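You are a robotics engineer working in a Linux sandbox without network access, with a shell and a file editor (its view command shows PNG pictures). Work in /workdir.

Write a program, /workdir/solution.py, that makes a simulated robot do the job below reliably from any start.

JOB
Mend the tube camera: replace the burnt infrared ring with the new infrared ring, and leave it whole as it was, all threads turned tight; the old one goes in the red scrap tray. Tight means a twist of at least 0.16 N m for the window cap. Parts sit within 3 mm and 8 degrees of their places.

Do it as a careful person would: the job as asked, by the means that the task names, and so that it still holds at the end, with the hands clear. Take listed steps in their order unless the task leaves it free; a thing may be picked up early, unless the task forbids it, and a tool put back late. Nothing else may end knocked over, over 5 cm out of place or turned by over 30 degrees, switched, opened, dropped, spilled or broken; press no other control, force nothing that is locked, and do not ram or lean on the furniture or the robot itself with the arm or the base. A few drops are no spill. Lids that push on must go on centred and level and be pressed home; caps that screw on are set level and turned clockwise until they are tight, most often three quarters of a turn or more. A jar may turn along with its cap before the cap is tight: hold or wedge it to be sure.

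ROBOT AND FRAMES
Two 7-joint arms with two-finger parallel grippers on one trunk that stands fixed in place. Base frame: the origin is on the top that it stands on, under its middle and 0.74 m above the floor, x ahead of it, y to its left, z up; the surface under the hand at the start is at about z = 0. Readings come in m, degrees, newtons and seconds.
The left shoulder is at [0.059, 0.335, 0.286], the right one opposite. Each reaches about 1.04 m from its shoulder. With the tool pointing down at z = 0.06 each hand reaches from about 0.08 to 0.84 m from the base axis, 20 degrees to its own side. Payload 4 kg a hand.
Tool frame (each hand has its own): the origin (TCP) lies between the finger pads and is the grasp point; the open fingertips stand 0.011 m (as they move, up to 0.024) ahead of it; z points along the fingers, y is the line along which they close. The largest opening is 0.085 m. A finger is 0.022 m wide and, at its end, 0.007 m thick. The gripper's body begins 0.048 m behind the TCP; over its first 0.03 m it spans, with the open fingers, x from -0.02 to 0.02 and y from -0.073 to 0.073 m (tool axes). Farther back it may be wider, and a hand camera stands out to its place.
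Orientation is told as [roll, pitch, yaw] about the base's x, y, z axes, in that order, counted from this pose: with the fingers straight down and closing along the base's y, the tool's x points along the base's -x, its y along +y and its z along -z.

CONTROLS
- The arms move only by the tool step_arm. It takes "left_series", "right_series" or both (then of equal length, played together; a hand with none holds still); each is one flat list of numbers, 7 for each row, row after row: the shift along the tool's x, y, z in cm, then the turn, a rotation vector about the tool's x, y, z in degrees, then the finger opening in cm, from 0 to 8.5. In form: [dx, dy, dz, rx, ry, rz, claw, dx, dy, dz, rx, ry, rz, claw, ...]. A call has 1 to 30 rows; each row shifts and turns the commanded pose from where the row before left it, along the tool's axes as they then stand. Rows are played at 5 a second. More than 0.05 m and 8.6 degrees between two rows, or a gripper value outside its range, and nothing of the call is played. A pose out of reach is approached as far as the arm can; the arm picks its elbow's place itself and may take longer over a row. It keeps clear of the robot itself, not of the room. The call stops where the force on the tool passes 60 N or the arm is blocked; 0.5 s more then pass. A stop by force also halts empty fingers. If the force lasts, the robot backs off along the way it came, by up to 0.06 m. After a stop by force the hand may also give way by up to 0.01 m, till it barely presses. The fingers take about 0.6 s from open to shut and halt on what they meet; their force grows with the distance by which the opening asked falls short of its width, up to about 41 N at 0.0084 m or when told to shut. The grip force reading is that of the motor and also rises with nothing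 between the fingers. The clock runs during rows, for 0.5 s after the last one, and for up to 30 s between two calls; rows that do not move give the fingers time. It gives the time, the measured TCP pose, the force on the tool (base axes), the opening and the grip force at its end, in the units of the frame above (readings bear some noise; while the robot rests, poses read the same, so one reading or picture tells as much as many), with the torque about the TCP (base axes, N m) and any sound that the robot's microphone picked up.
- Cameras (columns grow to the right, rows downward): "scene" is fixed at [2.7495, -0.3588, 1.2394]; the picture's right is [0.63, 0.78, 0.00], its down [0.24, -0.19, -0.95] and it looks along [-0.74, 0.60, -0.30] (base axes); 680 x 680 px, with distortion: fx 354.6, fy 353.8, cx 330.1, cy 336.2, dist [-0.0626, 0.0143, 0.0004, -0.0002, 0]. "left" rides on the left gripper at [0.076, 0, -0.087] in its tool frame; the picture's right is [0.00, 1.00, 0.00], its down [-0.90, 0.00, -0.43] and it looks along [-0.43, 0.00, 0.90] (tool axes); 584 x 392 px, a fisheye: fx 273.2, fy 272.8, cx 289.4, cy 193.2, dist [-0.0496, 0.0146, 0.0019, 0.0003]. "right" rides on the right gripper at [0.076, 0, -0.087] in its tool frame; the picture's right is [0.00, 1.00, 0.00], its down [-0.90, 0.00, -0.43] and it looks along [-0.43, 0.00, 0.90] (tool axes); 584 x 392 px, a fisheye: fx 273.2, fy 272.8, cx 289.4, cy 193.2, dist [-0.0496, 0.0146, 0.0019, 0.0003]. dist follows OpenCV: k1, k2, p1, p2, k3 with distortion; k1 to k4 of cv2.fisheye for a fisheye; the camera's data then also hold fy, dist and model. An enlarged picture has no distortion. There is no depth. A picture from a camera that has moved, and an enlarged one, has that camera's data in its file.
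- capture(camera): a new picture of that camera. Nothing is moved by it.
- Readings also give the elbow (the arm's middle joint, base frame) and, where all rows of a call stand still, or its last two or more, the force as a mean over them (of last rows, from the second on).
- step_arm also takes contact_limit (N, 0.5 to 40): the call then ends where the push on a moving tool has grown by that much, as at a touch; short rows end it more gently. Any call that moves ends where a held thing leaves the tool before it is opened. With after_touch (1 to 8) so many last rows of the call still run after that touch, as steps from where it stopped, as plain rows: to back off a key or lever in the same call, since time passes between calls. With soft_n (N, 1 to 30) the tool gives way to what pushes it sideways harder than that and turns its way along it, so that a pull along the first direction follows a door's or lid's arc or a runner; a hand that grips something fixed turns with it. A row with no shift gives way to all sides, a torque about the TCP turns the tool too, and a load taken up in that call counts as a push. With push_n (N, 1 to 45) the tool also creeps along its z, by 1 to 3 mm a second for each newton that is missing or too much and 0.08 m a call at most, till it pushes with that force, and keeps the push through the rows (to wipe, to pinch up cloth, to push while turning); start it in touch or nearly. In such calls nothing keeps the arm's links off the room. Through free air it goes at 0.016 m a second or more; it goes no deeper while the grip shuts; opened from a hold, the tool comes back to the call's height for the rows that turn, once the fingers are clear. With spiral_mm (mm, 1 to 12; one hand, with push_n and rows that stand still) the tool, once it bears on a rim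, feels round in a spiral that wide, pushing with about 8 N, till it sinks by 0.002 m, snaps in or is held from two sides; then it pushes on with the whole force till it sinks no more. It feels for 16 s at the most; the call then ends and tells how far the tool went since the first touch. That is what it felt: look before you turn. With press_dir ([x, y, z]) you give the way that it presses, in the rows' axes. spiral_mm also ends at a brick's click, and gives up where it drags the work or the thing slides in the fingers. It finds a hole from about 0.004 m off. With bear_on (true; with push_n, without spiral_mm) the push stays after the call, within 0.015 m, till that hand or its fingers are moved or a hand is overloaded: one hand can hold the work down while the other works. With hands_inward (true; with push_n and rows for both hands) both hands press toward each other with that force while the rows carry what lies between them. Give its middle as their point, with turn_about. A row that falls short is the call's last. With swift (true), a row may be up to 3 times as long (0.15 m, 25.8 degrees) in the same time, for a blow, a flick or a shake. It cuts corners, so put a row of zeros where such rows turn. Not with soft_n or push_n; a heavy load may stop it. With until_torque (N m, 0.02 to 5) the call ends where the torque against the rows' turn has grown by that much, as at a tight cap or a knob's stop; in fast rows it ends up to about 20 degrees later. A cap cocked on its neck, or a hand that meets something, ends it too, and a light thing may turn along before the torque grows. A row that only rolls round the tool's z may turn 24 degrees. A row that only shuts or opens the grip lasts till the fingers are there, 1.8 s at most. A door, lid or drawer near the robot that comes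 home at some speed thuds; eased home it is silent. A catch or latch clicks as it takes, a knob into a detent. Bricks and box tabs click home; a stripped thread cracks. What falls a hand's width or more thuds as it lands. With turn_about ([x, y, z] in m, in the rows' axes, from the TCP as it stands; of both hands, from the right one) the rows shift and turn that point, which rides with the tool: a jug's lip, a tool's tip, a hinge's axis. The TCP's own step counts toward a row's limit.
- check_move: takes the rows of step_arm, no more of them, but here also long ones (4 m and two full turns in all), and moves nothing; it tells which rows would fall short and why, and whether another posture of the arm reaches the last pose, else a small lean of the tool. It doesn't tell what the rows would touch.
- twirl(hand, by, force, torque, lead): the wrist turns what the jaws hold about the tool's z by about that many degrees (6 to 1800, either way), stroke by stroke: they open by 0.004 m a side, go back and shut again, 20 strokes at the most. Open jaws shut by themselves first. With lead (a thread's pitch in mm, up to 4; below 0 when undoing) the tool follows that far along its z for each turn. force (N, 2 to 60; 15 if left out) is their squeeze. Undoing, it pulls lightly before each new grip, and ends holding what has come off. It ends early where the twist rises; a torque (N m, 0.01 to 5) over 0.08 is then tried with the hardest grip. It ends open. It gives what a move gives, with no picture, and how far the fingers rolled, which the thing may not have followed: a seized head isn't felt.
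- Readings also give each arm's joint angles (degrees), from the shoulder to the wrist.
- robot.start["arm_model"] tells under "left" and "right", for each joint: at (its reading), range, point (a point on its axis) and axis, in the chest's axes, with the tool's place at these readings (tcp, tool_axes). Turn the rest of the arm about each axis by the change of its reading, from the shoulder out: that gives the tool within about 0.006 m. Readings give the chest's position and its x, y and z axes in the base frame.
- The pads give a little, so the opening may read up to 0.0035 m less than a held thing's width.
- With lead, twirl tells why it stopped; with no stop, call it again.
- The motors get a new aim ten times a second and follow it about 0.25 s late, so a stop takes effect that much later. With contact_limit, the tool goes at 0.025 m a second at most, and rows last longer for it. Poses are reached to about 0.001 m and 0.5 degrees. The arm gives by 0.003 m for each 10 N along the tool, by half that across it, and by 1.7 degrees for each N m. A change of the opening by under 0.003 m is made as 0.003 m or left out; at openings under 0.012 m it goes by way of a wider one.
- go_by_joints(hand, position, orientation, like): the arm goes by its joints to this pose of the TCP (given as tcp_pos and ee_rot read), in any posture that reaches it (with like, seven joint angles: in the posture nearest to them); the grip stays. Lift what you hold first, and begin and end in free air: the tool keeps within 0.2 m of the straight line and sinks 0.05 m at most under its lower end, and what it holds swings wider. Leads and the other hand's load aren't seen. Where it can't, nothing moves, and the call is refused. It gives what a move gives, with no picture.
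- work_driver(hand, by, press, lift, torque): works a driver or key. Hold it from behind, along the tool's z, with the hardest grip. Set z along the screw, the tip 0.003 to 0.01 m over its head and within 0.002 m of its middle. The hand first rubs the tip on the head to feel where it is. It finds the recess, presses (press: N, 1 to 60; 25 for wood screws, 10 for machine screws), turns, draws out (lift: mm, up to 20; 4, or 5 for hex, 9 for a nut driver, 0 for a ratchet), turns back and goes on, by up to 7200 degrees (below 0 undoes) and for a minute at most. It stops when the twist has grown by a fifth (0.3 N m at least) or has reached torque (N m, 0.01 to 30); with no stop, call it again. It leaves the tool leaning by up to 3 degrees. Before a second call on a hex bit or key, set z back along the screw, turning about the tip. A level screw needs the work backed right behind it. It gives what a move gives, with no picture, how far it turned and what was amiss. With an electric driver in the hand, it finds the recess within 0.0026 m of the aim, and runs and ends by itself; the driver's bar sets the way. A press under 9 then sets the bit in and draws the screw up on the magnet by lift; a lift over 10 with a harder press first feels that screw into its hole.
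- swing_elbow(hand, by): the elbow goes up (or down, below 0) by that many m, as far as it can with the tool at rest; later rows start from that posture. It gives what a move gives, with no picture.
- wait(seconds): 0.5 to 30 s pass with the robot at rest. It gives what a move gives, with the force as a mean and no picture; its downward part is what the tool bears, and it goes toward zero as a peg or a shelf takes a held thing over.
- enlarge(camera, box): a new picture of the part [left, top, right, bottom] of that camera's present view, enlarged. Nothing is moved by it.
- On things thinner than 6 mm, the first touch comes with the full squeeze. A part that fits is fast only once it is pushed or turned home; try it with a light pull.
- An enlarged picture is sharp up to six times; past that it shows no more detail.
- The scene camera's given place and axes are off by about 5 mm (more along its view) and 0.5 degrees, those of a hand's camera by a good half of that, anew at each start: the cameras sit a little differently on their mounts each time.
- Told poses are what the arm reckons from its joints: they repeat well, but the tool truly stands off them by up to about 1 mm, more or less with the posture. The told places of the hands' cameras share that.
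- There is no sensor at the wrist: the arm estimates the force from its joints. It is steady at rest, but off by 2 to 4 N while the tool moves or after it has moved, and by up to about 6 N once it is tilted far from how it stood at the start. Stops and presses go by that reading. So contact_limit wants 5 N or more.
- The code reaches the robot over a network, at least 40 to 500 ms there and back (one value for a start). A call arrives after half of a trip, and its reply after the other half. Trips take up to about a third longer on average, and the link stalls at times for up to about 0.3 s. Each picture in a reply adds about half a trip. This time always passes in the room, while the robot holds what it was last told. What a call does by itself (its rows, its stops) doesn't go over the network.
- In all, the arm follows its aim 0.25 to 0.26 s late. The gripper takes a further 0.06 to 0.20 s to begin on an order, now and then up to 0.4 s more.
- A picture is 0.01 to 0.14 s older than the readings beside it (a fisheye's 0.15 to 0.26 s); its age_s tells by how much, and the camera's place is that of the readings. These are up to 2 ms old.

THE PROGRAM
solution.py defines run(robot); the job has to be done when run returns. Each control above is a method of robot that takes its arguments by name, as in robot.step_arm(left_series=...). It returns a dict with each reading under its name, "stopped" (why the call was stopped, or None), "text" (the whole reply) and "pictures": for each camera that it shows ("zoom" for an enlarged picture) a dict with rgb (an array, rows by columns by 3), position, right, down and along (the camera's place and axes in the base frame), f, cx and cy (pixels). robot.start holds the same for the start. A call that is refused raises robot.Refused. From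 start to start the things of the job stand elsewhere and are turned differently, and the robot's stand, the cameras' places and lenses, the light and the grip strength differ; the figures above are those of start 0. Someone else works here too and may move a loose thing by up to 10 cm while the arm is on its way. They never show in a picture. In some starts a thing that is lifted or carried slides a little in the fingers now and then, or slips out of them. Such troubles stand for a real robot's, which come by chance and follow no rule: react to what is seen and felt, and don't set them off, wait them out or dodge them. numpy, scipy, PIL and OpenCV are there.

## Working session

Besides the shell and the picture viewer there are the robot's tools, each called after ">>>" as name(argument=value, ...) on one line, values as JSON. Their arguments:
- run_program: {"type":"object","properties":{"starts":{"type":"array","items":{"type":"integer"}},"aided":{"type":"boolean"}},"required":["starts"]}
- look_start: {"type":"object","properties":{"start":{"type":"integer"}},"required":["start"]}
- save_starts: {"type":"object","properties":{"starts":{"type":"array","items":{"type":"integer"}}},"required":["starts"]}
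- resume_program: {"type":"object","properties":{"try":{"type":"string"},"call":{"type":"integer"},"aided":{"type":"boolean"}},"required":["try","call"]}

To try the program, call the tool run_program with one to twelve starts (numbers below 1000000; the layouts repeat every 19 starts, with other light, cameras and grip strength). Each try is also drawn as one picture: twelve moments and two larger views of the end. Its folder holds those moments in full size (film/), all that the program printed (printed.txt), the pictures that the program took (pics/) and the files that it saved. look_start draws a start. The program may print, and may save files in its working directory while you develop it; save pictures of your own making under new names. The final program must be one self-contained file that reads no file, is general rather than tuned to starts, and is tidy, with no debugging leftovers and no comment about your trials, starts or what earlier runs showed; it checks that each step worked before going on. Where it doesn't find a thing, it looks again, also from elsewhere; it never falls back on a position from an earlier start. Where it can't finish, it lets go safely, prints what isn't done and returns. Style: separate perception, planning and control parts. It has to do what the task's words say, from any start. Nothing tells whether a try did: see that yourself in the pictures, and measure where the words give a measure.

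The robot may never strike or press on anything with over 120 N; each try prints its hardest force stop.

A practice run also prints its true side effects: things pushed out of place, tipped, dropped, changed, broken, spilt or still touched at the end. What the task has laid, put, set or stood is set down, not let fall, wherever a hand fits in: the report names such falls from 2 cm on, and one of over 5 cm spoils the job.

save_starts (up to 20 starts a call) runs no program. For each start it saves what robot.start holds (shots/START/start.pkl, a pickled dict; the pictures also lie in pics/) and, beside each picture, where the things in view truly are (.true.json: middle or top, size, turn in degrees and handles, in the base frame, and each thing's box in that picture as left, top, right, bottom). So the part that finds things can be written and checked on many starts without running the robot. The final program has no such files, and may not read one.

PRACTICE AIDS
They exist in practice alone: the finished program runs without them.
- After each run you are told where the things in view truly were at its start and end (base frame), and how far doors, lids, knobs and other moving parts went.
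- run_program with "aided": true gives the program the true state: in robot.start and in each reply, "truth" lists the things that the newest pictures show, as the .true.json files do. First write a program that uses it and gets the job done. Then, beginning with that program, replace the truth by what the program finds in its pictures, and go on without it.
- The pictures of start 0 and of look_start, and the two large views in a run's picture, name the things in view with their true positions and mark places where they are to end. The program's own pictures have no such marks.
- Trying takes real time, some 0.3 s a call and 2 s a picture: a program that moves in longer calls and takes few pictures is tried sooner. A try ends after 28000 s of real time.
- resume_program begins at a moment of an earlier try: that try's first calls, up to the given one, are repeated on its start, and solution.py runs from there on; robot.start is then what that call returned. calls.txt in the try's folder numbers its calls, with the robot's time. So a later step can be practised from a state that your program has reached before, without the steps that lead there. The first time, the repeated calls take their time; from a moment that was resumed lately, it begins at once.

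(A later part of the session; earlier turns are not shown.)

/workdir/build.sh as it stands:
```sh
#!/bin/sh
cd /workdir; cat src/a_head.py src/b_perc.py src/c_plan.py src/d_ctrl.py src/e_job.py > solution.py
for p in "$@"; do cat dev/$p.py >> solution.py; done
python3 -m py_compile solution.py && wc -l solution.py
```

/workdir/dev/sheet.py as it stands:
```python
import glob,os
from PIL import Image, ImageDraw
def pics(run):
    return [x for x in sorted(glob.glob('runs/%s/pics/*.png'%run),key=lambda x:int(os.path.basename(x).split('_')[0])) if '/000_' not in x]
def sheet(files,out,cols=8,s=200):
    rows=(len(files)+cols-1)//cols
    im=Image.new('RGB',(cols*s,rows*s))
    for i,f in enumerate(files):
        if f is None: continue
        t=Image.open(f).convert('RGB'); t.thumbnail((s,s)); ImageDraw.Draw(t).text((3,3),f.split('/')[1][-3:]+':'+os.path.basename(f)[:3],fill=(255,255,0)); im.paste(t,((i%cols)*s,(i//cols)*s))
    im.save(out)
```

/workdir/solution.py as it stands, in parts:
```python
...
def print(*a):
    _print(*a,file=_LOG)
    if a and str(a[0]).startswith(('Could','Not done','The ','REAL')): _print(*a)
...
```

```bash
cd /workdir && python3 dev/stats.py 'runs/028_*' | grep -v "^(" | cut -c1-420; ./build.sh && cp solution.py final_v2.py && grep -c "DEV\|truth\|_print\|open(" solution.py; awk 'length>120' solution.py; diff final_v1.py solution.py; python3 -c "print([(n,n%19) for n in range(3800,3819)])"
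```

```text
SLID 028_start215 87 window cap [ 0.1  0.3 -3. ] tilt 1.0 err [0.6 1.3 0.6] 0.87
SLID 028_start215 261 lens collar [ 0.4 -0.3 -2.7] tilt 0.0 err [-0.8 -1.2  2.7] 0.89
SLID 028_start215 269 lens collar [ 0.4 -0.2 -2. ] tilt 3.0 err [-0.5 -0.8  1.8] 0.89
SLID 028_start215 288 lens collar [ 0.7 -0.8 -3.8] tilt 0.0 err [-1.   0.4  1. ] 0.93
SLID 028_start223 102 window cap [-0.1 -0.3 -6.7] tilt 1.0 err [-0.1  1.6  0.1] 0.92
SLID 028_start223 332 window cap [-0.3  0.1 -4.9] tilt 1.0 err [0.4 0.  0.6] 0.88
SLID 028_start223 396 sun shade [ 0.4  0.3 -4. ] tilt 0.0 err [-0.1 -0.1  0.8] 0.89
SLID 028_start225 223 lamp diffuser [-0.1 -0.7  2.9] tilt 0.0 err [ 0.1 -0.4  1.3] 0.85
SLID 028_start225 231 lamp diffuser [-0.6 -0.7  7.2] tilt 0.0 err [ 0.4 -0.5  1.3] 0.77
SLID 028_start225 280 lens collar [ 0.2 -0.1  0.4] tilt 4.0 err [-0.4  0.7  1.2] 0.96
start215 settle_tube | tw-800 | tw-360!it has come | ring:1:False | fit False | diffuser:1:False | fit False | collar:1:False | fit False | cap:1:False | fit False | tw870 | tw193!the twist a | shade:1:False | fit False | push25 | push35*
start223 carry_tube | settle_tube | tw-940 | tw-180!it has come | ring:1:False | fit False | diffuser:1:False | fit False | collar:1:False | fit False | cap:1:False | fit False | tw860 | tw219!the twist a | shade:1:False | fit False | push25 | push35* | carry_tube
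start225 settle_tube | tw-780 | tw-350!it has come | search new infrared ring | ring:1:False | fit False | diffuser:1:False | fit False | collar:1:False | fit False | cap:1:False | fit False | tw860 | tw193!the twist a | shade:1:False | fit False | push25 | push35*
1308 solution.py
0
767c767,768
< STARTED = {CAP: THREAD_LENGTH + 3 * MM, COLLAR: 5.8 * MM}      # so far over their seats these parts have gone in
---
> # So far over its seat a part has gone in, and cannot miss that seat any more.
> STARTED = {NEW_RING: 10 * MM, DIFFUSER: 10 * MM, COLLAR: 5.8 * MM, CAP: THREAD_LENGTH + 3 * MM, SHADE: 3 * MM}
1032,1033c1033,1036
<         return (self.eye.measure(part, guess, 6 * MM, 9 * MM, handled=True)
<                 or self.eye.measure(part, guess - 12 * MM * UP, 9 * MM, 9 * MM, handled=True))
---
>         fix = self.eye.measure(part, guess, 6 * MM, 9 * MM, handled=True)
>         if fix and fix.support > 0.7:
>             return fix
>         return self.eye.measure(part, guess, 13 * MM, 15 * MM, handled=True)
1041a1045
>         offset[2] = min(offset[2], -fingertip_reach(worker.width))      # the fingertips may touch down first
1228c1232
<             if worker.position[2] < seated[2] + STARTED.get(part, 3 * MM):
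---
>             if worker.position[2] < seated[2] + STARTED[part]:
1253a1258
>             self.park(part)         # for a fresh grip
[(3800, 0), (3801, 1), (3802, 2), (3803, 3), (3804, 4), (3805, 5), (3806, 6), (3807, 7), (3808, 8), (3809, 9), (3810, 10), (3811, 11), (3812, 12), (3813, 13), (3814, 14), (3815, 15), (3816, 16), (3817, 17), (3818, 18)]
```

>>> run_program(starts=[3801,3802,3803,3804,3805,3808,3809,3810,3811,3813,3815,3818])

```text
start 3801: the program ran to its end; ended at 690 s after 272 calls; force stops 0; side effects: none; picture: runs/029_start3801/film.png
truly, at the start (base frame, m): tube camera middle [0.506, -0.079, 0.067], turned 61.0 degrees; new infrared ring middle [0.404, -0.021, 0.015], turned 22.0 degrees; window cap middle [0.506, -0.079, 0.111], turned 61.0 degrees; sun shade middle [0.506, -0.079, 0.111], turned 61.0 degrees; red scrap tray top [0.536, 0.099, 0.013], turned -96.0 degrees; tube camera leaflet middle [0.205, -0.012, 0.133], turned 89.0 degrees; red scrap tray middle [0.536, 0.099, 0.02], turned -96.0 degrees; grey job board middle [0.516, -0.025, 0.005], turned 88.0 degrees
truly, at the end (base frame, m): tube camera middle [0.506, -0.087, 0.067], turned 56.0 degrees; new infrared ring middle [0.506, -0.088, 0.103], turned 27.0 degrees; lamp diffuser middle [0.506, -0.088, 0.113], turned 57.0 degrees; lens collar middle [0.507, -0.087, 0.123], turned 58.0 degrees; window cap middle [0.506, -0.087, 0.111], turned -123.0 degrees; sun shade middle [0.506, -0.087, 0.111], turned 58.0 degrees; burnt infrared ring middle [0.537, 0.099, 0.019], turned 7.0 degrees; red scrap tray top [0.536, 0.101, 0.013], turned -96.0 degrees; grey job board middle [0.516, -0.023, 0.005], turned 88.0 degrees; red scrap tray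 middle [0.536, 0.101, 0.02], turned -96.0 degrees; tube camera leaflet middle [0.205, -0.012, 0.133], turned 89.0 degrees; orange t-shirt middle [0.189, -0.519, 0.046], its own corners (two of the hem, then the upper outer ends) [[0.145, -0.618, 0.002], [0.164, -0.585, 0.001], [0.229, -0.616, 0.03], [0.214, -0.616, 0.004]], the middle of its top edge [0.21, -0.46, 0.078], 12% lying open
The tube camera is mended and the burnt ring lies in the scrap tray.

start 3802: the program ran to its end; ended at 617 s after 271 calls; force stops 0; side effects: none; picture: runs/029_start3802/film.png
truly, at the start (base frame, m): tube camera middle [0.468, -0.016, 0.067], turned 51.0 degrees; new infrared ring middle [0.651, 0.058, 0.015], turned -6.0 degrees; window cap middle [0.468, -0.016, 0.111], turned 51.0 degrees; sun shade middle [0.468, -0.016, 0.111], turned 51.0 degrees; red scrap tray top [0.546, 0.117, 0.013], turned 91.0 degrees; red scrap tray middle [0.546, 0.117, 0.02], turned 91.0 degrees; tube camera leaflet middle [0.219, -0.066, 0.133], turned 85.0 degrees; grey job board middle [0.519, -0.112, 0.005], turned 91.0 degrees
truly, at the end (base frame, m): tube camera middle [0.471, -0.022, 0.067], turned 57.0 degrees; new infrared ring middle [0.471, -0.021, 0.103], turned -32.0 degrees; lamp diffuser middle [0.471, -0.022, 0.113], turned 58.0 degrees; lens collar middle [0.471, -0.022, 0.123], turned 62.0 degrees; window cap middle [0.471, -0.022, 0.111], turned 52.0 degrees; sun shade middle [0.471, -0.022, 0.111], turned 55.0 degrees; burnt infrared ring middle [0.546, 0.117, 0.019], turned 17.0 degrees; red scrap tray top [0.546, 0.118, 0.013], turned 91.0 degrees; grey job board middle [0.519, -0.111, 0.005], turned 91.0 degrees; tube camera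 leaflet middle [0.219, -0.066, 0.133], turned 85.0 degrees; red scrap tray middle [0.546, 0.118, 0.02], turned 91.0 degrees
The tube camera is mended and the burnt ring lies in the scrap tray.

start 3803: the program ran to its end; ended at 594 s after 266 calls; force stops 0; side effects: none; picture: runs/029_start3803/film.png
truly, at the start (base frame, m): tube camera middle [0.552, -0.048, 0.067], turned 38.0 degrees; new infrared ring middle [0.536, 0.107, 0.015], turned 73.0 degrees; window cap middle [0.552, -0.048, 0.111], turned 38.0 degrees; sun shade middle [0.552, -0.048, 0.111], turned 38.0 degrees; red scrap tray top [0.545, 0.198, 0.013], turned 90.0 degrees; red scrap tray middle [0.545, 0.198, 0.02], turned 90.0 degrees; tube camera leaflet middle [0.218, -0.02, 0.133], turned 90.0 degrees; grey job board middle [0.515, -0.03, 0.005], turned 90.0 degrees
truly, at the end (base frame, m): tube camera middle [0.551, -0.051, 0.067], turned 34.0 degrees; new infrared ring middle [0.551, -0.05, 0.103], turned 95.0 degrees; lamp diffuser middle [0.552, -0.051, 0.113], turned 33.0 degrees; lens collar middle [0.551, -0.051, 0.123], turned 35.0 degrees; window cap middle [0.551, -0.051, 0.111], turned -145.0 degrees; sun shade middle [0.551, -0.051, 0.111], turned 36.0 degrees; burnt infrared ring middle [0.546, 0.198, 0.019], turned -4.0 degrees; red scrap tray top [0.545, 0.199, 0.013], turned 90.0 degrees; grey job board middle [0.515, -0.029, 0.005], turned 90.0 degrees; red scrap tray middle [0.545, 0.199, 0.02], turned 90.0 degrees; tube camera leaflet middle [0.218, -0.02, 0.133], turned 90.0 degrees
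The tube camera is mended and the burnt ring lies in the scrap tray.

start 3804: the program ran to its end; ended at 608 s after 279 calls; force stops 0; side effects: none; picture: runs/029_start3804/film.png
truly, at the start (base frame, m): tube camera middle [0.491, -0.067, 0.067], turned 98.0 degrees; new infrared ring middle [0.483, 0.08, 0.015], turned -149.0 degrees; window cap middle [0.491, -0.067, 0.111], turned 98.0 degrees; sun shade middle [0.491, -0.067, 0.111], turned 98.0 degrees; red scrap tray top [0.52, 0.184, 0.013], turned 90.0 degrees; tube camera leaflet middle [0.196, -0.015, 0.133], turned 93.0 degrees; grey job board middle [0.491, -0.044, 0.005], turned 90.0 degrees; red scrap tray middle [0.52, 0.184, 0.02], turned 90.0 degrees
truly, at the end (base frame, m): tube camera middle [0.486, -0.071, 0.067], turned 102.0 degrees; new infrared ring middle [0.485, -0.071, 0.103], turned 13.0 degrees; lamp diffuser middle [0.485, -0.072, 0.113], turned 104.0 degrees; lens collar middle [0.486, -0.071, 0.123], turned 105.0 degrees; window cap middle [0.486, -0.071, 0.111], turned -79.0 degrees; sun shade middle [0.486, -0.071, 0.111], turned 101.0 degrees; burnt infrared ring middle [0.52, 0.182, 0.019], turned 65.0 degrees; red scrap tray top [0.52, 0.185, 0.013], turned 90.0 degrees; grey job board middle [0.491, -0.043, 0.005], turned 90.0 degrees; tube camera leaflet middle [0.196, -0.015, 0.133], turned 93.0 degrees; red scrap tray middle [0.52, 0.185, 0.02], turned 90.0 degrees
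The tube camera is mended and the burnt ring lies in the scrap tray.

start 3805: the program ran to its end; ended at 661 s after 264 calls; force stops 0; side effects: none; picture: runs/029_start3805/film.png
truly, at the start (base frame, m): tube camera middle [0.528, -0.066, 0.067], turned 120.0 degrees; new infrared ring middle [0.614, 0.115, 0.015], turned 47.0 degrees; window cap middle [0.528, -0.066, 0.111], turned 120.0 degrees; sun shade middle [0.528, -0.066, 0.111], turned 120.0 degrees; red scrap tray top [0.589, 0.226, 0.013], turned -78.0 degrees; red scrap tray middle [0.589, 0.226, 0.02], turned -78.0 degrees; grey job board middle [0.515, 0.011, 0.005], turned 93.0 degrees; tube camera leaflet middle [0.202, -0.016, 0.133], turned 103.0 degrees
truly, at the end (base frame, m): tube camera middle [0.53, -0.073, 0.067], turned 124.0 degrees; new infrared ring middle [0.53, -0.073, 0.103], turned 33.0 degrees; lamp diffuser middle [0.53, -0.074, 0.113], turned 124.0 degrees; lens collar middle [0.53, -0.073, 0.123], turned 134.0 degrees; window cap middle [0.53, -0.073, 0.111], turned 113.0 degrees; sun shade middle [0.53, -0.073, 0.111], turned 119.0 degrees; burnt infrared ring middle [0.589, 0.226, 0.019], turned 94.0 degrees; red scrap tray top [0.589, 0.227, 0.013], turned -78.0 degrees; grey job board middle [0.514, 0.013, 0.005], turned 93.0 degrees; tube camera leaflet middle [0.202, -0.016, 0.133], turned 103.0 degrees; red scrap tray middle [0.589, 0.227, 0.02], turned -78.0 degrees
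The tube camera is mended and the burnt ring lies in the scrap tray.

start 3808: the program ran to its end; ended at 670 s after 269 calls; force stops 0; side effects: none; picture: runs/029_start3808/film.png
truly, at the start (base frame, m): tube camera middle [0.498, -0.057, 0.067], turned 104.0 degrees; new infrared ring middle [0.649, 0.025, 0.015], turned 134.0 degrees; window cap middle [0.498, -0.057, 0.111], turned 104.0 degrees; sun shade middle [0.498, -0.057, 0.111], turned 104.0 degrees; red scrap tray top [0.489, 0.08, 0.013], turned -28.0 degrees; tube camera leaflet middle [0.229, 0.016, 0.133], turned 74.0 degrees; red scrap tray middle [0.489, 0.08, 0.02], turned -28.0 degrees; grey job board middle [0.537, -0.008, 0.005], turned 90.0 degrees
truly, at the end (base frame, m): tube camera middle [0.498, -0.063, 0.067], turned 102.0 degrees; new infrared ring middle [0.498, -0.063, 0.103], turned 165.0 degrees; lamp diffuser middle [0.499, -0.063, 0.113], turned -20.0 degrees; lens collar middle [0.499, -0.063, 0.123], turned 39.0 degrees; window cap middle [0.498, -0.063, 0.111], turned -85.0 degrees; sun shade middle [0.498, -0.063, 0.111], turned 101.0 degrees; burnt infrared ring middle [0.492, 0.086, 0.019], turned 124.0 degrees; red scrap tray top [0.489, 0.081, 0.013], turned -28.0 degrees; grey job board middle [0.537, -0.007, 0.005], turned 90.0 degrees; red scrap tray middle [0.489, 0.081, 0.02], turned -28.0 degrees; tube camera leaflet middle [0.229, 0.016, 0.133], turned 74.0 degrees
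The tube camera is mended and the burnt ring lies in the scrap tray.

start 3809: the program ran to its end; ended at 711 s after 282 calls; force stops 0; side effects: none; picture: runs/029_start3809/film.png
truly, at the start (base frame, m): tube camera middle [0.51, -0.062, 0.067], turned 121.0 degrees; new infrared ring middle [0.453, 0.062, 0.015], turned -151.0 degrees; window cap middle [0.51, -0.062, 0.111], turned 121.0 degrees; sun shade middle [0.51, -0.062, 0.111], turned 121.0 degrees; red scrap tray top [0.636, 0.095, 0.013], turned -149.0 degrees; tube camera leaflet middle [0.266, 0.017, 0.133], turned 85.0 degrees; grey job board middle [0.54, -0.001, 0.005], turned 90.0 degrees; red scrap tray middle [0.636, 0.095, 0.02], turned -149.0 degrees
truly, at the end (base frame, m): tube camera middle [0.509, -0.071, 0.067], turned 124.0 degrees; new infrared ring middle [0.509, -0.071, 0.103], turned -145.0 degrees; lamp diffuser middle [0.509, -0.07, 0.113], turned 125.0 degrees; lens collar middle [0.509, -0.07, 0.123], turned 129.0 degrees; window cap middle [0.509, -0.071, 0.111], turned -58.0 degrees; sun shade middle [0.509, -0.071, 0.111], turned 124.0 degrees; burnt infrared ring middle [0.631, 0.103, 0.019], turned 29.0 degrees; red scrap tray top [0.635, 0.097, 0.013], turned -149.0 degrees; tube camera leaflet middle [0.266, 0.017, 0.133], turned 85.0 degrees; grey job board middle [0.54, 0.001, 0.005], turned 90.0 degrees; red scrap tray middle [0.635, 0.097, 0.02], turned -149.0 degrees
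The tube camera is mended and the burnt ring lies in the scrap tray.

start 3810: the program ran to its end; ended at 700 s after 267 calls; force stops 0; side effects: none; picture: runs/029_start3810/film.png
truly, at the start (base frame, m): tube camera middle [0.546, -0.062, 0.067], turned 92.0 degrees; new infrared ring middle [0.543, 0.121, 0.015], turned -79.0 degrees; window cap middle [0.546, -0.062, 0.111], turned 92.0 degrees; sun shade middle [0.546, -0.062, 0.111], turned 92.0 degrees; red scrap tray top [0.446, 0.06, 0.013], turned 81.0 degrees; red scrap tray middle [0.446, 0.06, 0.02], turned 81.0 degrees; grey job board middle [0.522, -0.015, 0.005], turned 91.0 degrees; tube camera leaflet middle [0.199, -0.039, 0.133], turned 83.0 degrees
truly, at the end (base frame, m): tube camera middle [0.544, -0.067, 0.067], turned 101.0 degrees; new infrared ring middle [0.543, -0.067, 0.103], turned 12.0 degrees; lamp diffuser middle [0.544, -0.067, 0.113], turned 101.0 degrees; lens collar middle [0.544, -0.067, 0.123], turned 107.0 degrees; window cap middle [0.544, -0.067, 0.111], turned -75.0 degrees; sun shade middle [0.544, -0.067, 0.111], turned 99.0 degrees; burnt infrared ring middle [0.445, 0.061, 0.019], turned 46.0 degrees; red scrap tray top [0.446, 0.061, 0.013], turned 81.0 degrees; grey job board middle [0.521, -0.014, 0.005], turned 91.0 degrees; red scrap tray middle [0.446, 0.061, 0.02], turned 81.0 degrees; tube camera leaflet middle [0.199, -0.039, 0.133], turned 83.0 degrees
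The tube camera is mended and the burnt ring lies in the scrap tray.

start 3811: the program ran to its end; ended at 640 s after 267 calls; force stops 0; side effects: none; picture: runs/029_start3811/film.png
truly, at the start (base frame, m): tube camera middle [0.478, -0.058, 0.067], turned 98.0 degrees; new infrared ring middle [0.612, 0.116, 0.015], turned -120.0 degrees; window cap middle [0.478, -0.058, 0.111], turned 98.0 degrees; sun shade middle [0.478, -0.058, 0.111], turned 98.0 degrees; red scrap tray top [0.525, 0.208, 0.013], turned 90.0 degrees; red scrap tray middle [0.525, 0.208, 0.02], turned 90.0 degrees; grey job board middle [0.494, -0.02, 0.005], turned 90.0 degrees; tube camera leaflet middle [0.219, -0.023, 0.133], turned 91.0 degrees
truly, at the end (base frame, m): tube camera middle [0.479, -0.063, 0.067], turned 101.0 degrees; new infrared ring middle [0.479, -0.064, 0.103], turned -108.0 degrees; lamp diffuser middle [0.479, -0.063, 0.113], turned 102.0 degrees; lens collar middle [0.479, -0.063, 0.123], turned 130.0 degrees; window cap middle [0.479, -0.063, 0.111], turned -79.0 degrees; sun shade middle [0.479, -0.063, 0.111], turned 99.0 degrees; burnt infrared ring middle [0.525, 0.21, 0.019], turned 64.0 degrees; red scrap tray top [0.524, 0.209, 0.013], turned 90.0 degrees; grey job board middle [0.494, -0.019, 0.005], turned 90.0 degrees; tube camera leaflet middle [0.219, -0.023, 0.133], turned 91.0 degrees; red scrap tray middle [0.524, 0.209, 0.02], turned 90.0 degrees; orange t-shirt middle [0.189, -0.519, 0.046], its own corners (two of the hem, then the upper outer ends) [[0.145, -0.618, 0.002], [0.164, -0.585, 0.001], [0.229, -0.616, 0.03], [0.214, -0.616, 0.004]], the middle of its top edge [0.21, -0.46, 0.078], 12% lying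 open
The tube camera is mended and the burnt ring lies in the scrap tray.

start 3813: the program ran to its end; ended at 705 s after 265 calls; force stops 0; side effects: none; picture: runs/029_start3813/film.png
truly, at the start (base frame, m): tube camera middle [0.443, -0.063, 0.067], turned 142.0 degrees; new infrared ring middle [0.454, 0.074, 0.015], turned -153.0 degrees; window cap middle [0.443, -0.063, 0.111], turned 142.0 degrees; sun shade middle [0.443, -0.063, 0.111], turned 142.0 degrees; red scrap tray top [0.558, 0.147, 0.013], turned -100.0 degrees; tube camera leaflet middle [0.232, 0.019, 0.133], turned 88.0 degrees; red scrap tray middle [0.558, 0.147, 0.02], turned -100.0 degrees; grey job board middle [0.493, -0.034, 0.005], turned 90.0 degrees
truly, at the end (base frame, m): tube camera middle [0.449, -0.069, 0.067], turned 146.0 degrees; new infrared ring middle [0.449, -0.069, 0.103], turned -95.0 degrees; lamp diffuser middle [0.449, -0.068, 0.113], turned 145.0 degrees; lens collar middle [0.449, -0.068, 0.123], turned 136.0 degrees; window cap middle [0.449, -0.069, 0.111], turned -36.0 degrees; sun shade middle [0.449, -0.069, 0.111], turned 142.0 degrees; burnt infrared ring middle [0.558, 0.149, 0.019], turned 93.0 degrees; red scrap tray top [0.558, 0.149, 0.013], turned -100.0 degrees; grey job board middle [0.493, -0.032, 0.005], turned 90.0 degrees; tube camera leaflet middle [0.232, 0.019, 0.133], turned 88.0 degrees; red scrap tray middle [0.558, 0.149, 0.02], turned -100.0 degrees; orange t-shirt middle [0.189, -0.519, 0.046], its own corners (two of the hem, then the upper outer ends) [[0.145, -0.618, 0.002], [0.164, -0.585, 0.001], [0.229, -0.616, 0.03], [0.214, -0.616, 0.004]], the middle of its top edge [0.21, -0.46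, 0.078], 12% lying open
The tube camera is mended and the burnt ring lies in the scrap tray.

start 3815: the program ran to its end; ended at 648 s after 265 calls; force stops 0; side effects: none; picture: runs/029_start3815/film.png
truly, at the start (base frame, m): tube camera middle [0.456, -0.052, 0.067], turned 94.0 degrees; new infrared ring middle [0.448, 0.094, 0.015], turned 167.0 degrees; window cap middle [0.456, -0.052, 0.111], turned 94.0 degrees; sun shade middle [0.456, -0.052, 0.111], turned 94.0 degrees; red scrap tray top [0.585, 0.19, 0.013], turned -126.0 degrees; tube camera leaflet middle [0.219, 0.02, 0.133], turned 78.0 degrees; red scrap tray middle [0.585, 0.19, 0.02], turned -126.0 degrees; grey job board middle [0.512, -0.028, 0.005], turned 89.0 degrees
truly, at the end (base frame, m): tube camera middle [0.457, -0.059, 0.067], turned 101.0 degrees; new infrared ring middle [0.457, -0.058, 0.103], turned 129.0 degrees; lamp diffuser middle [0.457, -0.058, 0.113], turned 99.0 degrees; lens collar middle [0.457, -0.059, 0.123], turned 108.0 degrees; window cap middle [0.457, -0.059, 0.111], turned -140.0 degrees; sun shade middle [0.457, -0.059, 0.111], turned 98.0 degrees; burnt infrared ring middle [0.588, 0.197, 0.019], turned 106.0 degrees; red scrap tray top [0.585, 0.192, 0.013], turned -127.0 degrees; grey job board middle [0.512, -0.027, 0.005], turned 89.0 degrees; tube camera leaflet middle [0.219, 0.02, 0.133], turned 78.0 degrees; red scrap tray middle [0.585, 0.192, 0.02], turned -127.0 degrees; orange t-shirt middle [0.189, -0.519, 0.046], its own corners (two of the hem, then the upper outer ends) [[0.145, -0.618, 0.002], [0.164, -0.585, 0.001], [0.229, -0.616, 0.03], [0.214, -0.616, 0.004]], the middle of its top edge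 [0.21, -0.46, 0.078], 12% lying open
The tube camera is mended and the burnt ring lies in the scrap tray.

start 3818: the program ran to its end; ended at 599 s after 264 calls; force stops 0; side effects: none; picture: runs/029_start3818/film.png
truly, at the start (base frame, m): tube camera middle [0.541, -0.046, 0.067], turned 71.0 degrees; new infrared ring middle [0.646, 0.083, 0.015], turned 142.0 degrees; window cap middle [0.541, -0.046, 0.111], turned 71.0 degrees; sun shade middle [0.541, -0.046, 0.111], turned 71.0 degrees; red scrap tray top [0.497, 0.153, 0.013], turned -92.0 degrees; red scrap tray middle [0.497, 0.153, 0.02], turned -92.0 degrees; grey job board middle [0.515, -0.03, 0.005], turned 90.0 degrees; tube camera leaflet middle [0.208, -0.001, 0.133], turned 79.0 degrees
truly, at the end (base frame, m): tube camera middle [0.543, -0.051, 0.067], turned 77.0 degrees; new infrared ring middle [0.543, -0.05, 0.103], turned 137.0 degrees; lamp diffuser middle [0.543, -0.051, 0.113], turned 76.0 degrees; lens collar middle [0.543, -0.05, 0.123], turned 78.0 degrees; window cap middle [0.543, -0.051, 0.111], turned -102.0 degrees; sun shade middle [0.543, -0.051, 0.111], turned 71.0 degrees; burnt infrared ring middle [0.498, 0.154, 0.019], turned 113.0 degrees; red scrap tray top [0.497, 0.154, 0.013], turned -92.0 degrees; grey job board middle [0.515, -0.029, 0.005], turned 90.0 degrees; red scrap tray middle [0.497, 0.154, 0.02], turned -92.0 degrees; tube camera leaflet middle [0.208, -0.001, 0.133], turned 79.0 degrees
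The tube camera is mended and the burnt ring lies in the scrap tray.
```

```bash
cd /workdir && cmp solution.py final_v2.py && for d in runs/029_*; do echo $d capt $(grep -c capture $d/calls.txt) enl $(grep -c enlarge $d/calls.txt) twirl $(grep -c twirl $d/calls.txt) at $(grep capture $d/calls.txt | cut -d' ' -f1 | tr '\n' ' '); done
```

```text
runs/029_start3801 capt 4 enl 40 twirl 4 at 5 13 138 151
runs/029_start3802 capt 4 enl 40 twirl 4 at 5 13 137 150
runs/029_start3803 capt 4 enl 41 twirl 4 at 5 15 135 148
runs/029_start3804 capt 4 enl 40 twirl 4 at 5 13 138 151
runs/029_start3805 capt 4 enl 40 twirl 4 at 5 13 134 147
runs/029_start3808 capt 4 enl 40 twirl 4 at 5 13 135 148
runs/029_start3809 capt 5 enl 43 twirl 4 at 5 13 135 148 229
runs/029_start3810 capt 4 enl 40 twirl 4 at 5 13 136 149
runs/029_start3811 capt 4 enl 40 twirl 4 at 5 13 136 149
runs/029_start3813 capt 4 enl 40 twirl 4 at 5 13 135 148
runs/029_start3815 capt 4 enl 40 twirl 4 at 5 13 135 148
runs/029_start3818 capt 4 enl 40 twirl 4 at 5 13 134 147
```

>>> run_program(starts=[3800,3806,3807,3812,3814,3816,3817])

```text
start 3800: the program ran to its end; ended at 607 s after 265 calls; force stops 0; side effects: none; picture: runs/030_start3800/film.png
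truly, at the start (base frame, m): tube camera middle [0.441, 0.063, 0.067], turned 104.0 degrees; new infrared ring middle [0.613, 0.021, 0.015], turned 139.0 degrees; window cap middle [0.441, 0.063, 0.111], turned 104.0 degrees; sun shade middle [0.441, 0.063, 0.111], turned 104.0 degrees; red scrap tray top [0.654, 0.136, 0.013], turned 82.0 degrees; grey job board middle [0.516, -0.016, 0.005], turned 89.0 degrees; tube camera leaflet middle [0.21, -0.014, 0.133], turned 95.0 degrees; red scrap tray middle [0.655, 0.136, 0.02], turned 82.0 degrees
truly, at the end (base frame, m): tube camera middle [0.445, 0.057, 0.067], turned 101.0 degrees; new infrared ring middle [0.444, 0.057, 0.103], turned 167.0 degrees; lamp diffuser middle [0.444, 0.058, 0.113], turned 100.0 degrees; lens collar middle [0.445, 0.058, 0.123], turned 100.0 degrees; window cap middle [0.445, 0.057, 0.111], turned -77.0 degrees; sun shade middle [0.445, 0.057, 0.111], turned 103.0 degrees; burnt infrared ring middle [0.664, 0.136, 0.017], turned 53.0 degrees; red scrap tray top [0.66, 0.137, 0.012], turned 83.0 degrees; grey job board middle [0.516, -0.015, 0.005], turned 89.0 degrees; tube camera leaflet middle [0.21, -0.014, 0.133], turned 95.0 degrees; red scrap tray middle [0.661, 0.137, 0.019], turned 83.0 degrees
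The tube camera is mended and the burnt ring lies in the scrap tray.

start 3806: the program ran to its end; ended at 686 s after 289 calls; force stops 0; side effects: none; picture: runs/030_start3806/film.png
truly, at the start (base frame, m): tube camera middle [0.463, 0.05, 0.067], turned 107.0 degrees; new infrared ring middle [0.563, 0.079, 0.015], turned 145.0 degrees; window cap middle [0.463, 0.05, 0.111], turned 107.0 degrees; sun shade middle [0.463, 0.05, 0.111], turned 107.0 degrees; red scrap tray top [0.583, 0.195, 0.013], turned -106.0 degrees; grey job board middle [0.507, -0.026, 0.005], turned 89.0 degrees; tube camera leaflet middle [0.211, 0.021, 0.133], turned 79.0 degrees; red scrap tray middle [0.583, 0.195, 0.02], turned -106.0 degrees
truly, at the end (base frame, m): tube camera middle [0.465, 0.041, 0.067], turned 102.0 degrees; new infrared ring middle [0.465, 0.041, 0.103], turned -17.0 degrees; lamp diffuser middle [0.465, 0.041, 0.113], turned 104.0 degrees; lens collar middle [0.465, 0.041, 0.123], turned -167.0 degrees; window cap middle [0.465, 0.041, 0.111], turned -79.0 degrees; sun shade middle [0.465, 0.041, 0.111], turned 101.0 degrees; burnt infrared ring middle [0.584, 0.197, 0.019], turned 45.0 degrees; red scrap tray top [0.583, 0.197, 0.013], turned -106.0 degrees; grey job board middle [0.507, -0.024, 0.005], turned 89.0 degrees; tube camera leaflet middle [0.211, 0.021, 0.133], turned 79.0 degrees; red scrap tray middle [0.583, 0.197, 0.02], turned -106.0 degrees
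The tube camera is mended and the burnt ring lies in the scrap tray.

start 3807: the program ran to its end; ended at 486 s after 259 calls; force stops 0; side effects: none; picture: runs/030_start3807/film.png
truly, at the start (base frame, m): tube camera middle [0.602, -0.066, 0.067], turned 89.0 degrees; new infrared ring middle [0.521, 0.126, 0.015], turned 28.0 degrees; window cap middle [0.602, -0.066, 0.111], turned 89.0 degrees; sun shade middle [0.602, -0.066, 0.111], turned 89.0 degrees; red scrap tray top [0.44, -0.018, 0.013], turned -165.0 degrees; red scrap tray middle [0.44, -0.018, 0.02], turned -165.0 degrees; tube camera leaflet middle [0.203, 0.029, 0.133], turned 86.0 degrees; grey job board middle [0.534, -0.034, 0.005], turned 91.0 degrees
truly, at the end (base frame, m): tube camera middle [0.584, -0.004, 0.067], turned 89.0 degrees; new infrared ring middle [0.521, 0.126, 0.014], turned 28.0 degrees; lamp diffuser middle [0.578, 0.294, 0.005], turned 89.0 degrees; lens collar middle [0.452, 0.096, 0.014], turned 89.0 degrees; window cap middle [0.446, 0.198, 0.03], turned -96.0 degrees; sun shade middle [0.616, 0.175, 0.041], turned 88.0 degrees; burnt infrared ring middle [0.454, 0.01, 0.018], turned -3.0 degrees; red scrap tray top [0.44, -0.018, 0.013], turned -165.0 degrees; grey job board middle [0.534, -0.034, 0.004], turned 91.0 degrees; red scrap tray middle [0.44, -0.018, 0.02], turned -165.0 degrees; tube camera leaflet middle [0.203, 0.029, 0.133], turned 86.0 degrees
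Could not lay the burnt ring in the scrap tray: the burnt infrared ring could not be picked up.
Not done: lay the burnt ring in the scrap tray; fit the new ring; fit the lamp diffuser; fit the lens collar; screw the window cap tight; press on the sun shade; leave the tube camera in its place.

start 3812: the program ran to its end; ended at 630 s after 288 calls; force stops 0; side effects: none; picture: runs/030_start3812/film.png
truly, at the start (base frame, m): tube camera middle [0.584, -0.064, 0.067], turned 84.0 degrees; new infrared ring middle [0.648, 0.058, 0.015], turned -61.0 degrees; window cap middle [0.584, -0.064, 0.111], turned 84.0 degrees; sun shade middle [0.584, -0.064, 0.111], turned 84.0 degrees; red scrap tray top [0.576, 0.209, 0.013], turned 89.0 degrees; red scrap tray middle [0.576, 0.209, 0.02], turned 89.0 degrees; tube camera leaflet middle [0.218, 0.005, 0.133], turned 80.0 degrees; grey job board middle [0.542, -0.018, 0.005], turned 89.0 degrees
truly, at the end (base frame, m): tube camera middle [0.583, -0.067, 0.067], turned 79.0 degrees; new infrared ring middle [0.583, -0.068, 0.103], turned -98.0 degrees; lamp diffuser middle [0.583, -0.067, 0.113], turned 85.0 degrees; lens collar middle [0.583, -0.067, 0.123], turned 79.0 degrees; window cap middle [0.583, -0.067, 0.111], turned -90.0 degrees; sun shade middle [0.583, -0.067, 0.111], turned 84.0 degrees; burnt infrared ring middle [0.577, 0.21, 0.019], turned 123.0 degrees; red scrap tray top [0.576, 0.211, 0.013], turned 89.0 degrees; grey job board middle [0.542, -0.017, 0.005], turned 89.0 degrees; red scrap tray middle [0.576, 0.211, 0.02], turned 89.0 degrees; tube camera leaflet middle [0.218, 0.005, 0.133], turned 80.0 degrees
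The tube camera is mended and the burnt ring lies in the scrap tray.

start 3814: the program ran to its end; ended at 746 s after 287 calls; force stops 0; side effects: none; picture: runs/030_start3814/film.png
truly, at the start (base frame, m): tube camera middle [0.605, -0.136, 0.067], turned 107.0 degrees; new infrared ring middle [0.623, -0.034, 0.015], turned -166.0 degrees; window cap middle [0.605, -0.136, 0.111], turned 107.0 degrees; sun shade middle [0.605, -0.136, 0.111], turned 107.0 degrees; red scrap tray top [0.509, -0.011, 0.013], turned 109.0 degrees; red scrap tray middle [0.509, -0.011, 0.02], turned 109.0 degrees; tube camera leaflet middle [0.215, -0.028, 0.133], turned 94.0 degrees; grey job board middle [0.532, -0.13, 0.005], turned 92.0 degrees
truly, at the end (base frame, m): tube camera middle [0.602, -0.14, 0.067], turned 102.0 degrees; new infrared ring middle [0.602, -0.139, 0.103], turned 133.0 degrees; lamp diffuser middle [0.602, -0.14, 0.113], turned 103.0 degrees; lens collar middle [0.602, -0.139, 0.123], turned 110.0 degrees; window cap middle [0.602, -0.14, 0.111], turned 94.0 degrees; sun shade middle [0.602, -0.14, 0.111], turned 106.0 degrees; burnt infrared ring middle [0.509, -0.011, 0.019], turned 164.0 degrees; red scrap tray top [0.508, -0.01, 0.013], turned 108.0 degrees; grey job board middle [0.532, -0.129, 0.005], turned 92.0 degrees; red scrap tray middle [0.508, -0.01, 0.02], turned 108.0 degrees; tube camera leaflet middle [0.215, -0.028, 0.133], turned 94.0 degrees
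The tube camera is mended and the burnt ring lies in the scrap tray.

start 3816: the program ran to its end; ended at 668 s after 296 calls; force stops 0; side effects: none; picture: runs/030_start3816/film.png
truly, at the start (base frame, m): tube camera middle [0.479, -0.064, 0.067], turned 134.0 degrees; new infrared ring middle [0.629, 0.068, 0.015], turned -125.0 degrees; window cap middle [0.479, -0.064, 0.111], turned 134.0 degrees; sun shade middle [0.479, -0.064, 0.111], turned 134.0 degrees; red scrap tray top [0.47, 0.084, 0.013], turned 140.0 degrees; red scrap tray middle [0.47, 0.084, 0.02], turned 140.0 degrees; grey job board middle [0.522, 0.001, 0.005], turned 89.0 degrees; tube camera leaflet middle [0.203, -0.036, 0.133], turned 93.0 degrees
truly, at the end (base frame, m): tube camera middle [0.478, -0.069, 0.067], turned 147.0 degrees; new infrared ring middle [0.478, -0.069, 0.103], turned -123.0 degrees; lamp diffuser middle [0.478, -0.068, 0.113], turned 147.0 degrees; lens collar middle [0.478, -0.068, 0.123], turned 137.0 degrees; window cap middle [0.478, -0.069, 0.111], turned -170.0 degrees; sun shade middle [0.478, -0.069, 0.111], turned 139.0 degrees; burnt infrared ring middle [0.471, 0.091, 0.019], turned 156.0 degrees; red scrap tray top [0.469, 0.085, 0.013], turned 140.0 degrees; grey job board middle [0.522, 0.002, 0.005], turned 89.0 degrees; red scrap tray middle [0.469, 0.085, 0.02], turned 140.0 degrees; tube camera leaflet middle [0.203, -0.036, 0.133], turned 93.0 degrees; orange t-shirt middle [0.189, -0.519, 0.046], its own corners (two of the hem, then the upper outer ends) [[0.145, -0.618, 0.002], [0.164, -0.585, 0.001], [0.229, -0.616, 0.03], [0.214, -0.616, 0.004]], the middle of its top edge [0.21, -0.46, 0.078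], 12% lying open
The tube camera is mended and the burnt ring lies in the scrap tray.

start 3817: the program ran to its end; ended at 605 s after 275 calls; force stops 0; side effects: none; picture: runs/030_start3817/film.png
truly, at the start (base frame, m): tube camera middle [0.455, -0.157, 0.067], turned 49.0 degrees; new infrared ring middle [0.639, 0.078, 0.015], turned 158.0 degrees; window cap middle [0.455, -0.157, 0.111], turned 49.0 degrees; sun shade middle [0.455, -0.157, 0.111], turned 49.0 degrees; red scrap tray top [0.497, 0.031, 0.013], turned 93.0 degrees; red scrap tray middle [0.497, 0.031, 0.02], turned 93.0 degrees; tube camera leaflet middle [0.233, -0.033, 0.133], turned 100.0 degrees; grey job board middle [0.53, -0.129, 0.005], turned 88.0 degrees; orange t-shirt middle [0.189, -0.619, 0.046], its own corners (two of the hem, then the upper outer ends) [[0.145, -0.718, 0.002], [0.164, -0.685, 0.001], [0.229, -0.716, 0.03], [0.214, -0.716, 0.004]], the middle of its top edge [0.21, -0.56, 0.078], 12% lying open
truly, at the end (base frame, m): tube camera middle [0.455, -0.161, 0.067], turned 57.0 degrees; new infrared ring middle [0.454, -0.161, 0.103], turned 147.0 degrees; lamp diffuser middle [0.455, -0.161, 0.113], turned 58.0 degrees; lens collar middle [0.454, -0.161, 0.123], turned 25.0 degrees; window cap middle [0.455, -0.161, 0.111], turned -125.0 degrees; sun shade middle [0.455, -0.161, 0.111], turned 54.0 degrees; burnt infrared ring middle [0.496, 0.031, 0.019], turned 10.0 degrees; red scrap tray top [0.496, 0.032, 0.013], turned 92.0 degrees; tube camera leaflet middle [0.233, -0.033, 0.133], turned 100.0 degrees; grey job board middle [0.53, -0.128, 0.005], turned 87.0 degrees; red scrap tray middle [0.496, 0.032, 0.02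], turned 92.0 degrees; orange t-shirt middle [0.189, -0.619, 0.046], its own corners (two of the hem, then the upper outer ends) [[0.145, -0.718, 0.002], [0.164, -0.685, 0.001], [0.229, -0.716, 0.03], [0.214, -0.716, 0.004]], the middle of its top edge [0.21, -0.56, 0.078], 12% lying open
The tube camera is mended and the burnt ring lies in the scrap tray.
```

```bash
cd /workdir && for d in runs/030_*; do echo $d capt $(grep -c capture $d/calls.txt) enl $(grep -c enlarge $d/calls.txt) twirl $(grep -c twirl $d/calls.txt) at $(grep capture $d/calls.txt | cut -d' ' -f1 | tr '\n' ' '); done; sed -n '140,185p' runs/030_start3807/calls.txt | awk '{printf "%s:%s:%s ", $1, $2, substr($4,1,4)}'; python3 - <<'EOF'
exec(open('dev/sheet.py').read())
p=pics('030_start3807'); sheet(p[-16:-4],'pics/v3807.png',6,250)
EOF
```

```text
runs/030_start3800 capt 4 enl 40 twirl 4 at 5 13 135 148
runs/030_start3806 capt 5 enl 44 twirl 4 at 5 13 137 150 234
runs/030_start3807 capt 6 enl 37 twirl 2 at 5 17 151 160 175 183
runs/030_start3812 capt 4 enl 43 twirl 4 at 5 15 148 161
runs/030_start3814 capt 4 enl 42 twirl 4 at 5 13 145 158
runs/030_start3816 capt 4 enl 43 twirl 6 at 5 13 163 176
runs/030_start3817 capt 4 enl 40 twirl 4 at 5 13 137 150
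140:319.3:step 141:320.4:wait 142:320.5:enla 143:321.5:step 144:325.5:step 145:327.1:step 146:329.4:step 147:330.2:step 148:331.6:step 149:332.6:step 150:333.7:wait 151:333.8:capt 152:337.5:step 153:338.7:step 154:340.5:step 155:344.8:step 156:345.9:wait 157:346.1:enla 158:349.9:step 159:351.1:wait 160:351.1:capt 161:352.4:wait 162:352.6:enla 163:355.0:step 164:356.8:step 165:357.9:wait 166:358.0:enla 167:359.0:step 168:362.6:step 169:363.4:step 170:364.8:step 171:365.8:step 172:366.8:step 173:368.2:step 174:369.3:wait 175:369.4:capt 176:371.2:step 177:372.0:step 178:373.9:step 179:375.0:wait 180:375.1:enla 181:378.3:step 182:379.4:wait 183:379.4:capt 184:380.7:wait 185:380.8:enla 
```

View /workdir/pics/v3807.png

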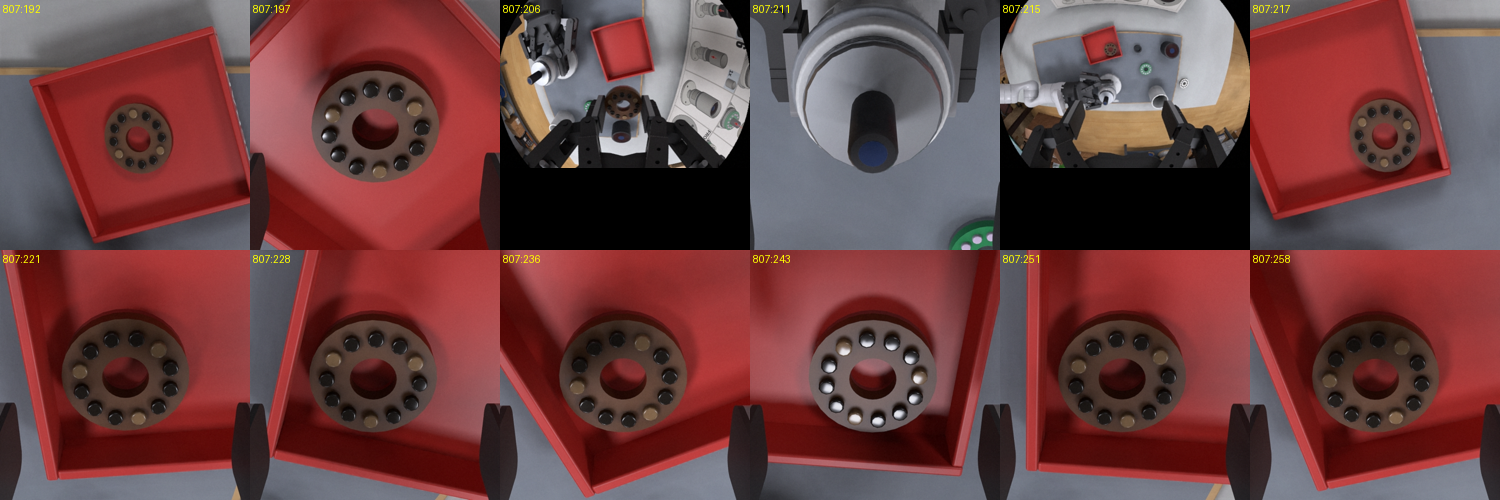

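```bash
cd /workdir && grep -B1 twirl runs/030_start3816/calls.txt | tr '\n' ';'; echo; sed -n '76,118p' runs/030_start3816/calls.txt | awk '{printf "%s:%s ", $1, substr($4,1,4)}'; echo; python3 - <<'EOF'
exec(open('dev/sheet.py').read())
rows=pics('030_start3816')[11:21]
for r in ('030_start3806','029_start3809'):
    p=pics(r); k=[i for i,f in enumerate(p) if 'zoom' not in f][-1]; rows+=p[k-4:k+6]
sheet(rows,'pics/v3816.png',10,150)
EOF
```

```text
78 121.1 s step_arm;79 184.3 s twirl;80 219.8 s twirl;--;92 239.9 s step_arm;93 251.7 s twirl;--;107 271.1 s step_arm;108 283.4 s twirl;--;258 508.6 s step_arm;259 570.2 s twirl;260 607.5 s twirl;
76:step 77:step 78:step 79:twir 80:twir 81:step 82:step 83:step 84:step 85:wait 86:enla 87:step 88:wait 89:enla 90:step 91:step 92:step 93:twir 94:step 95:step 96:step 97:step 98:step 99:step 100:step 101:step 102:step 103:wait 104:enla 105:step 106:step 107:step 108:twir 109:step 110:step 111:step 112:step 113:step 114:wait 115:enla 116:step 117:step 118:step 
```

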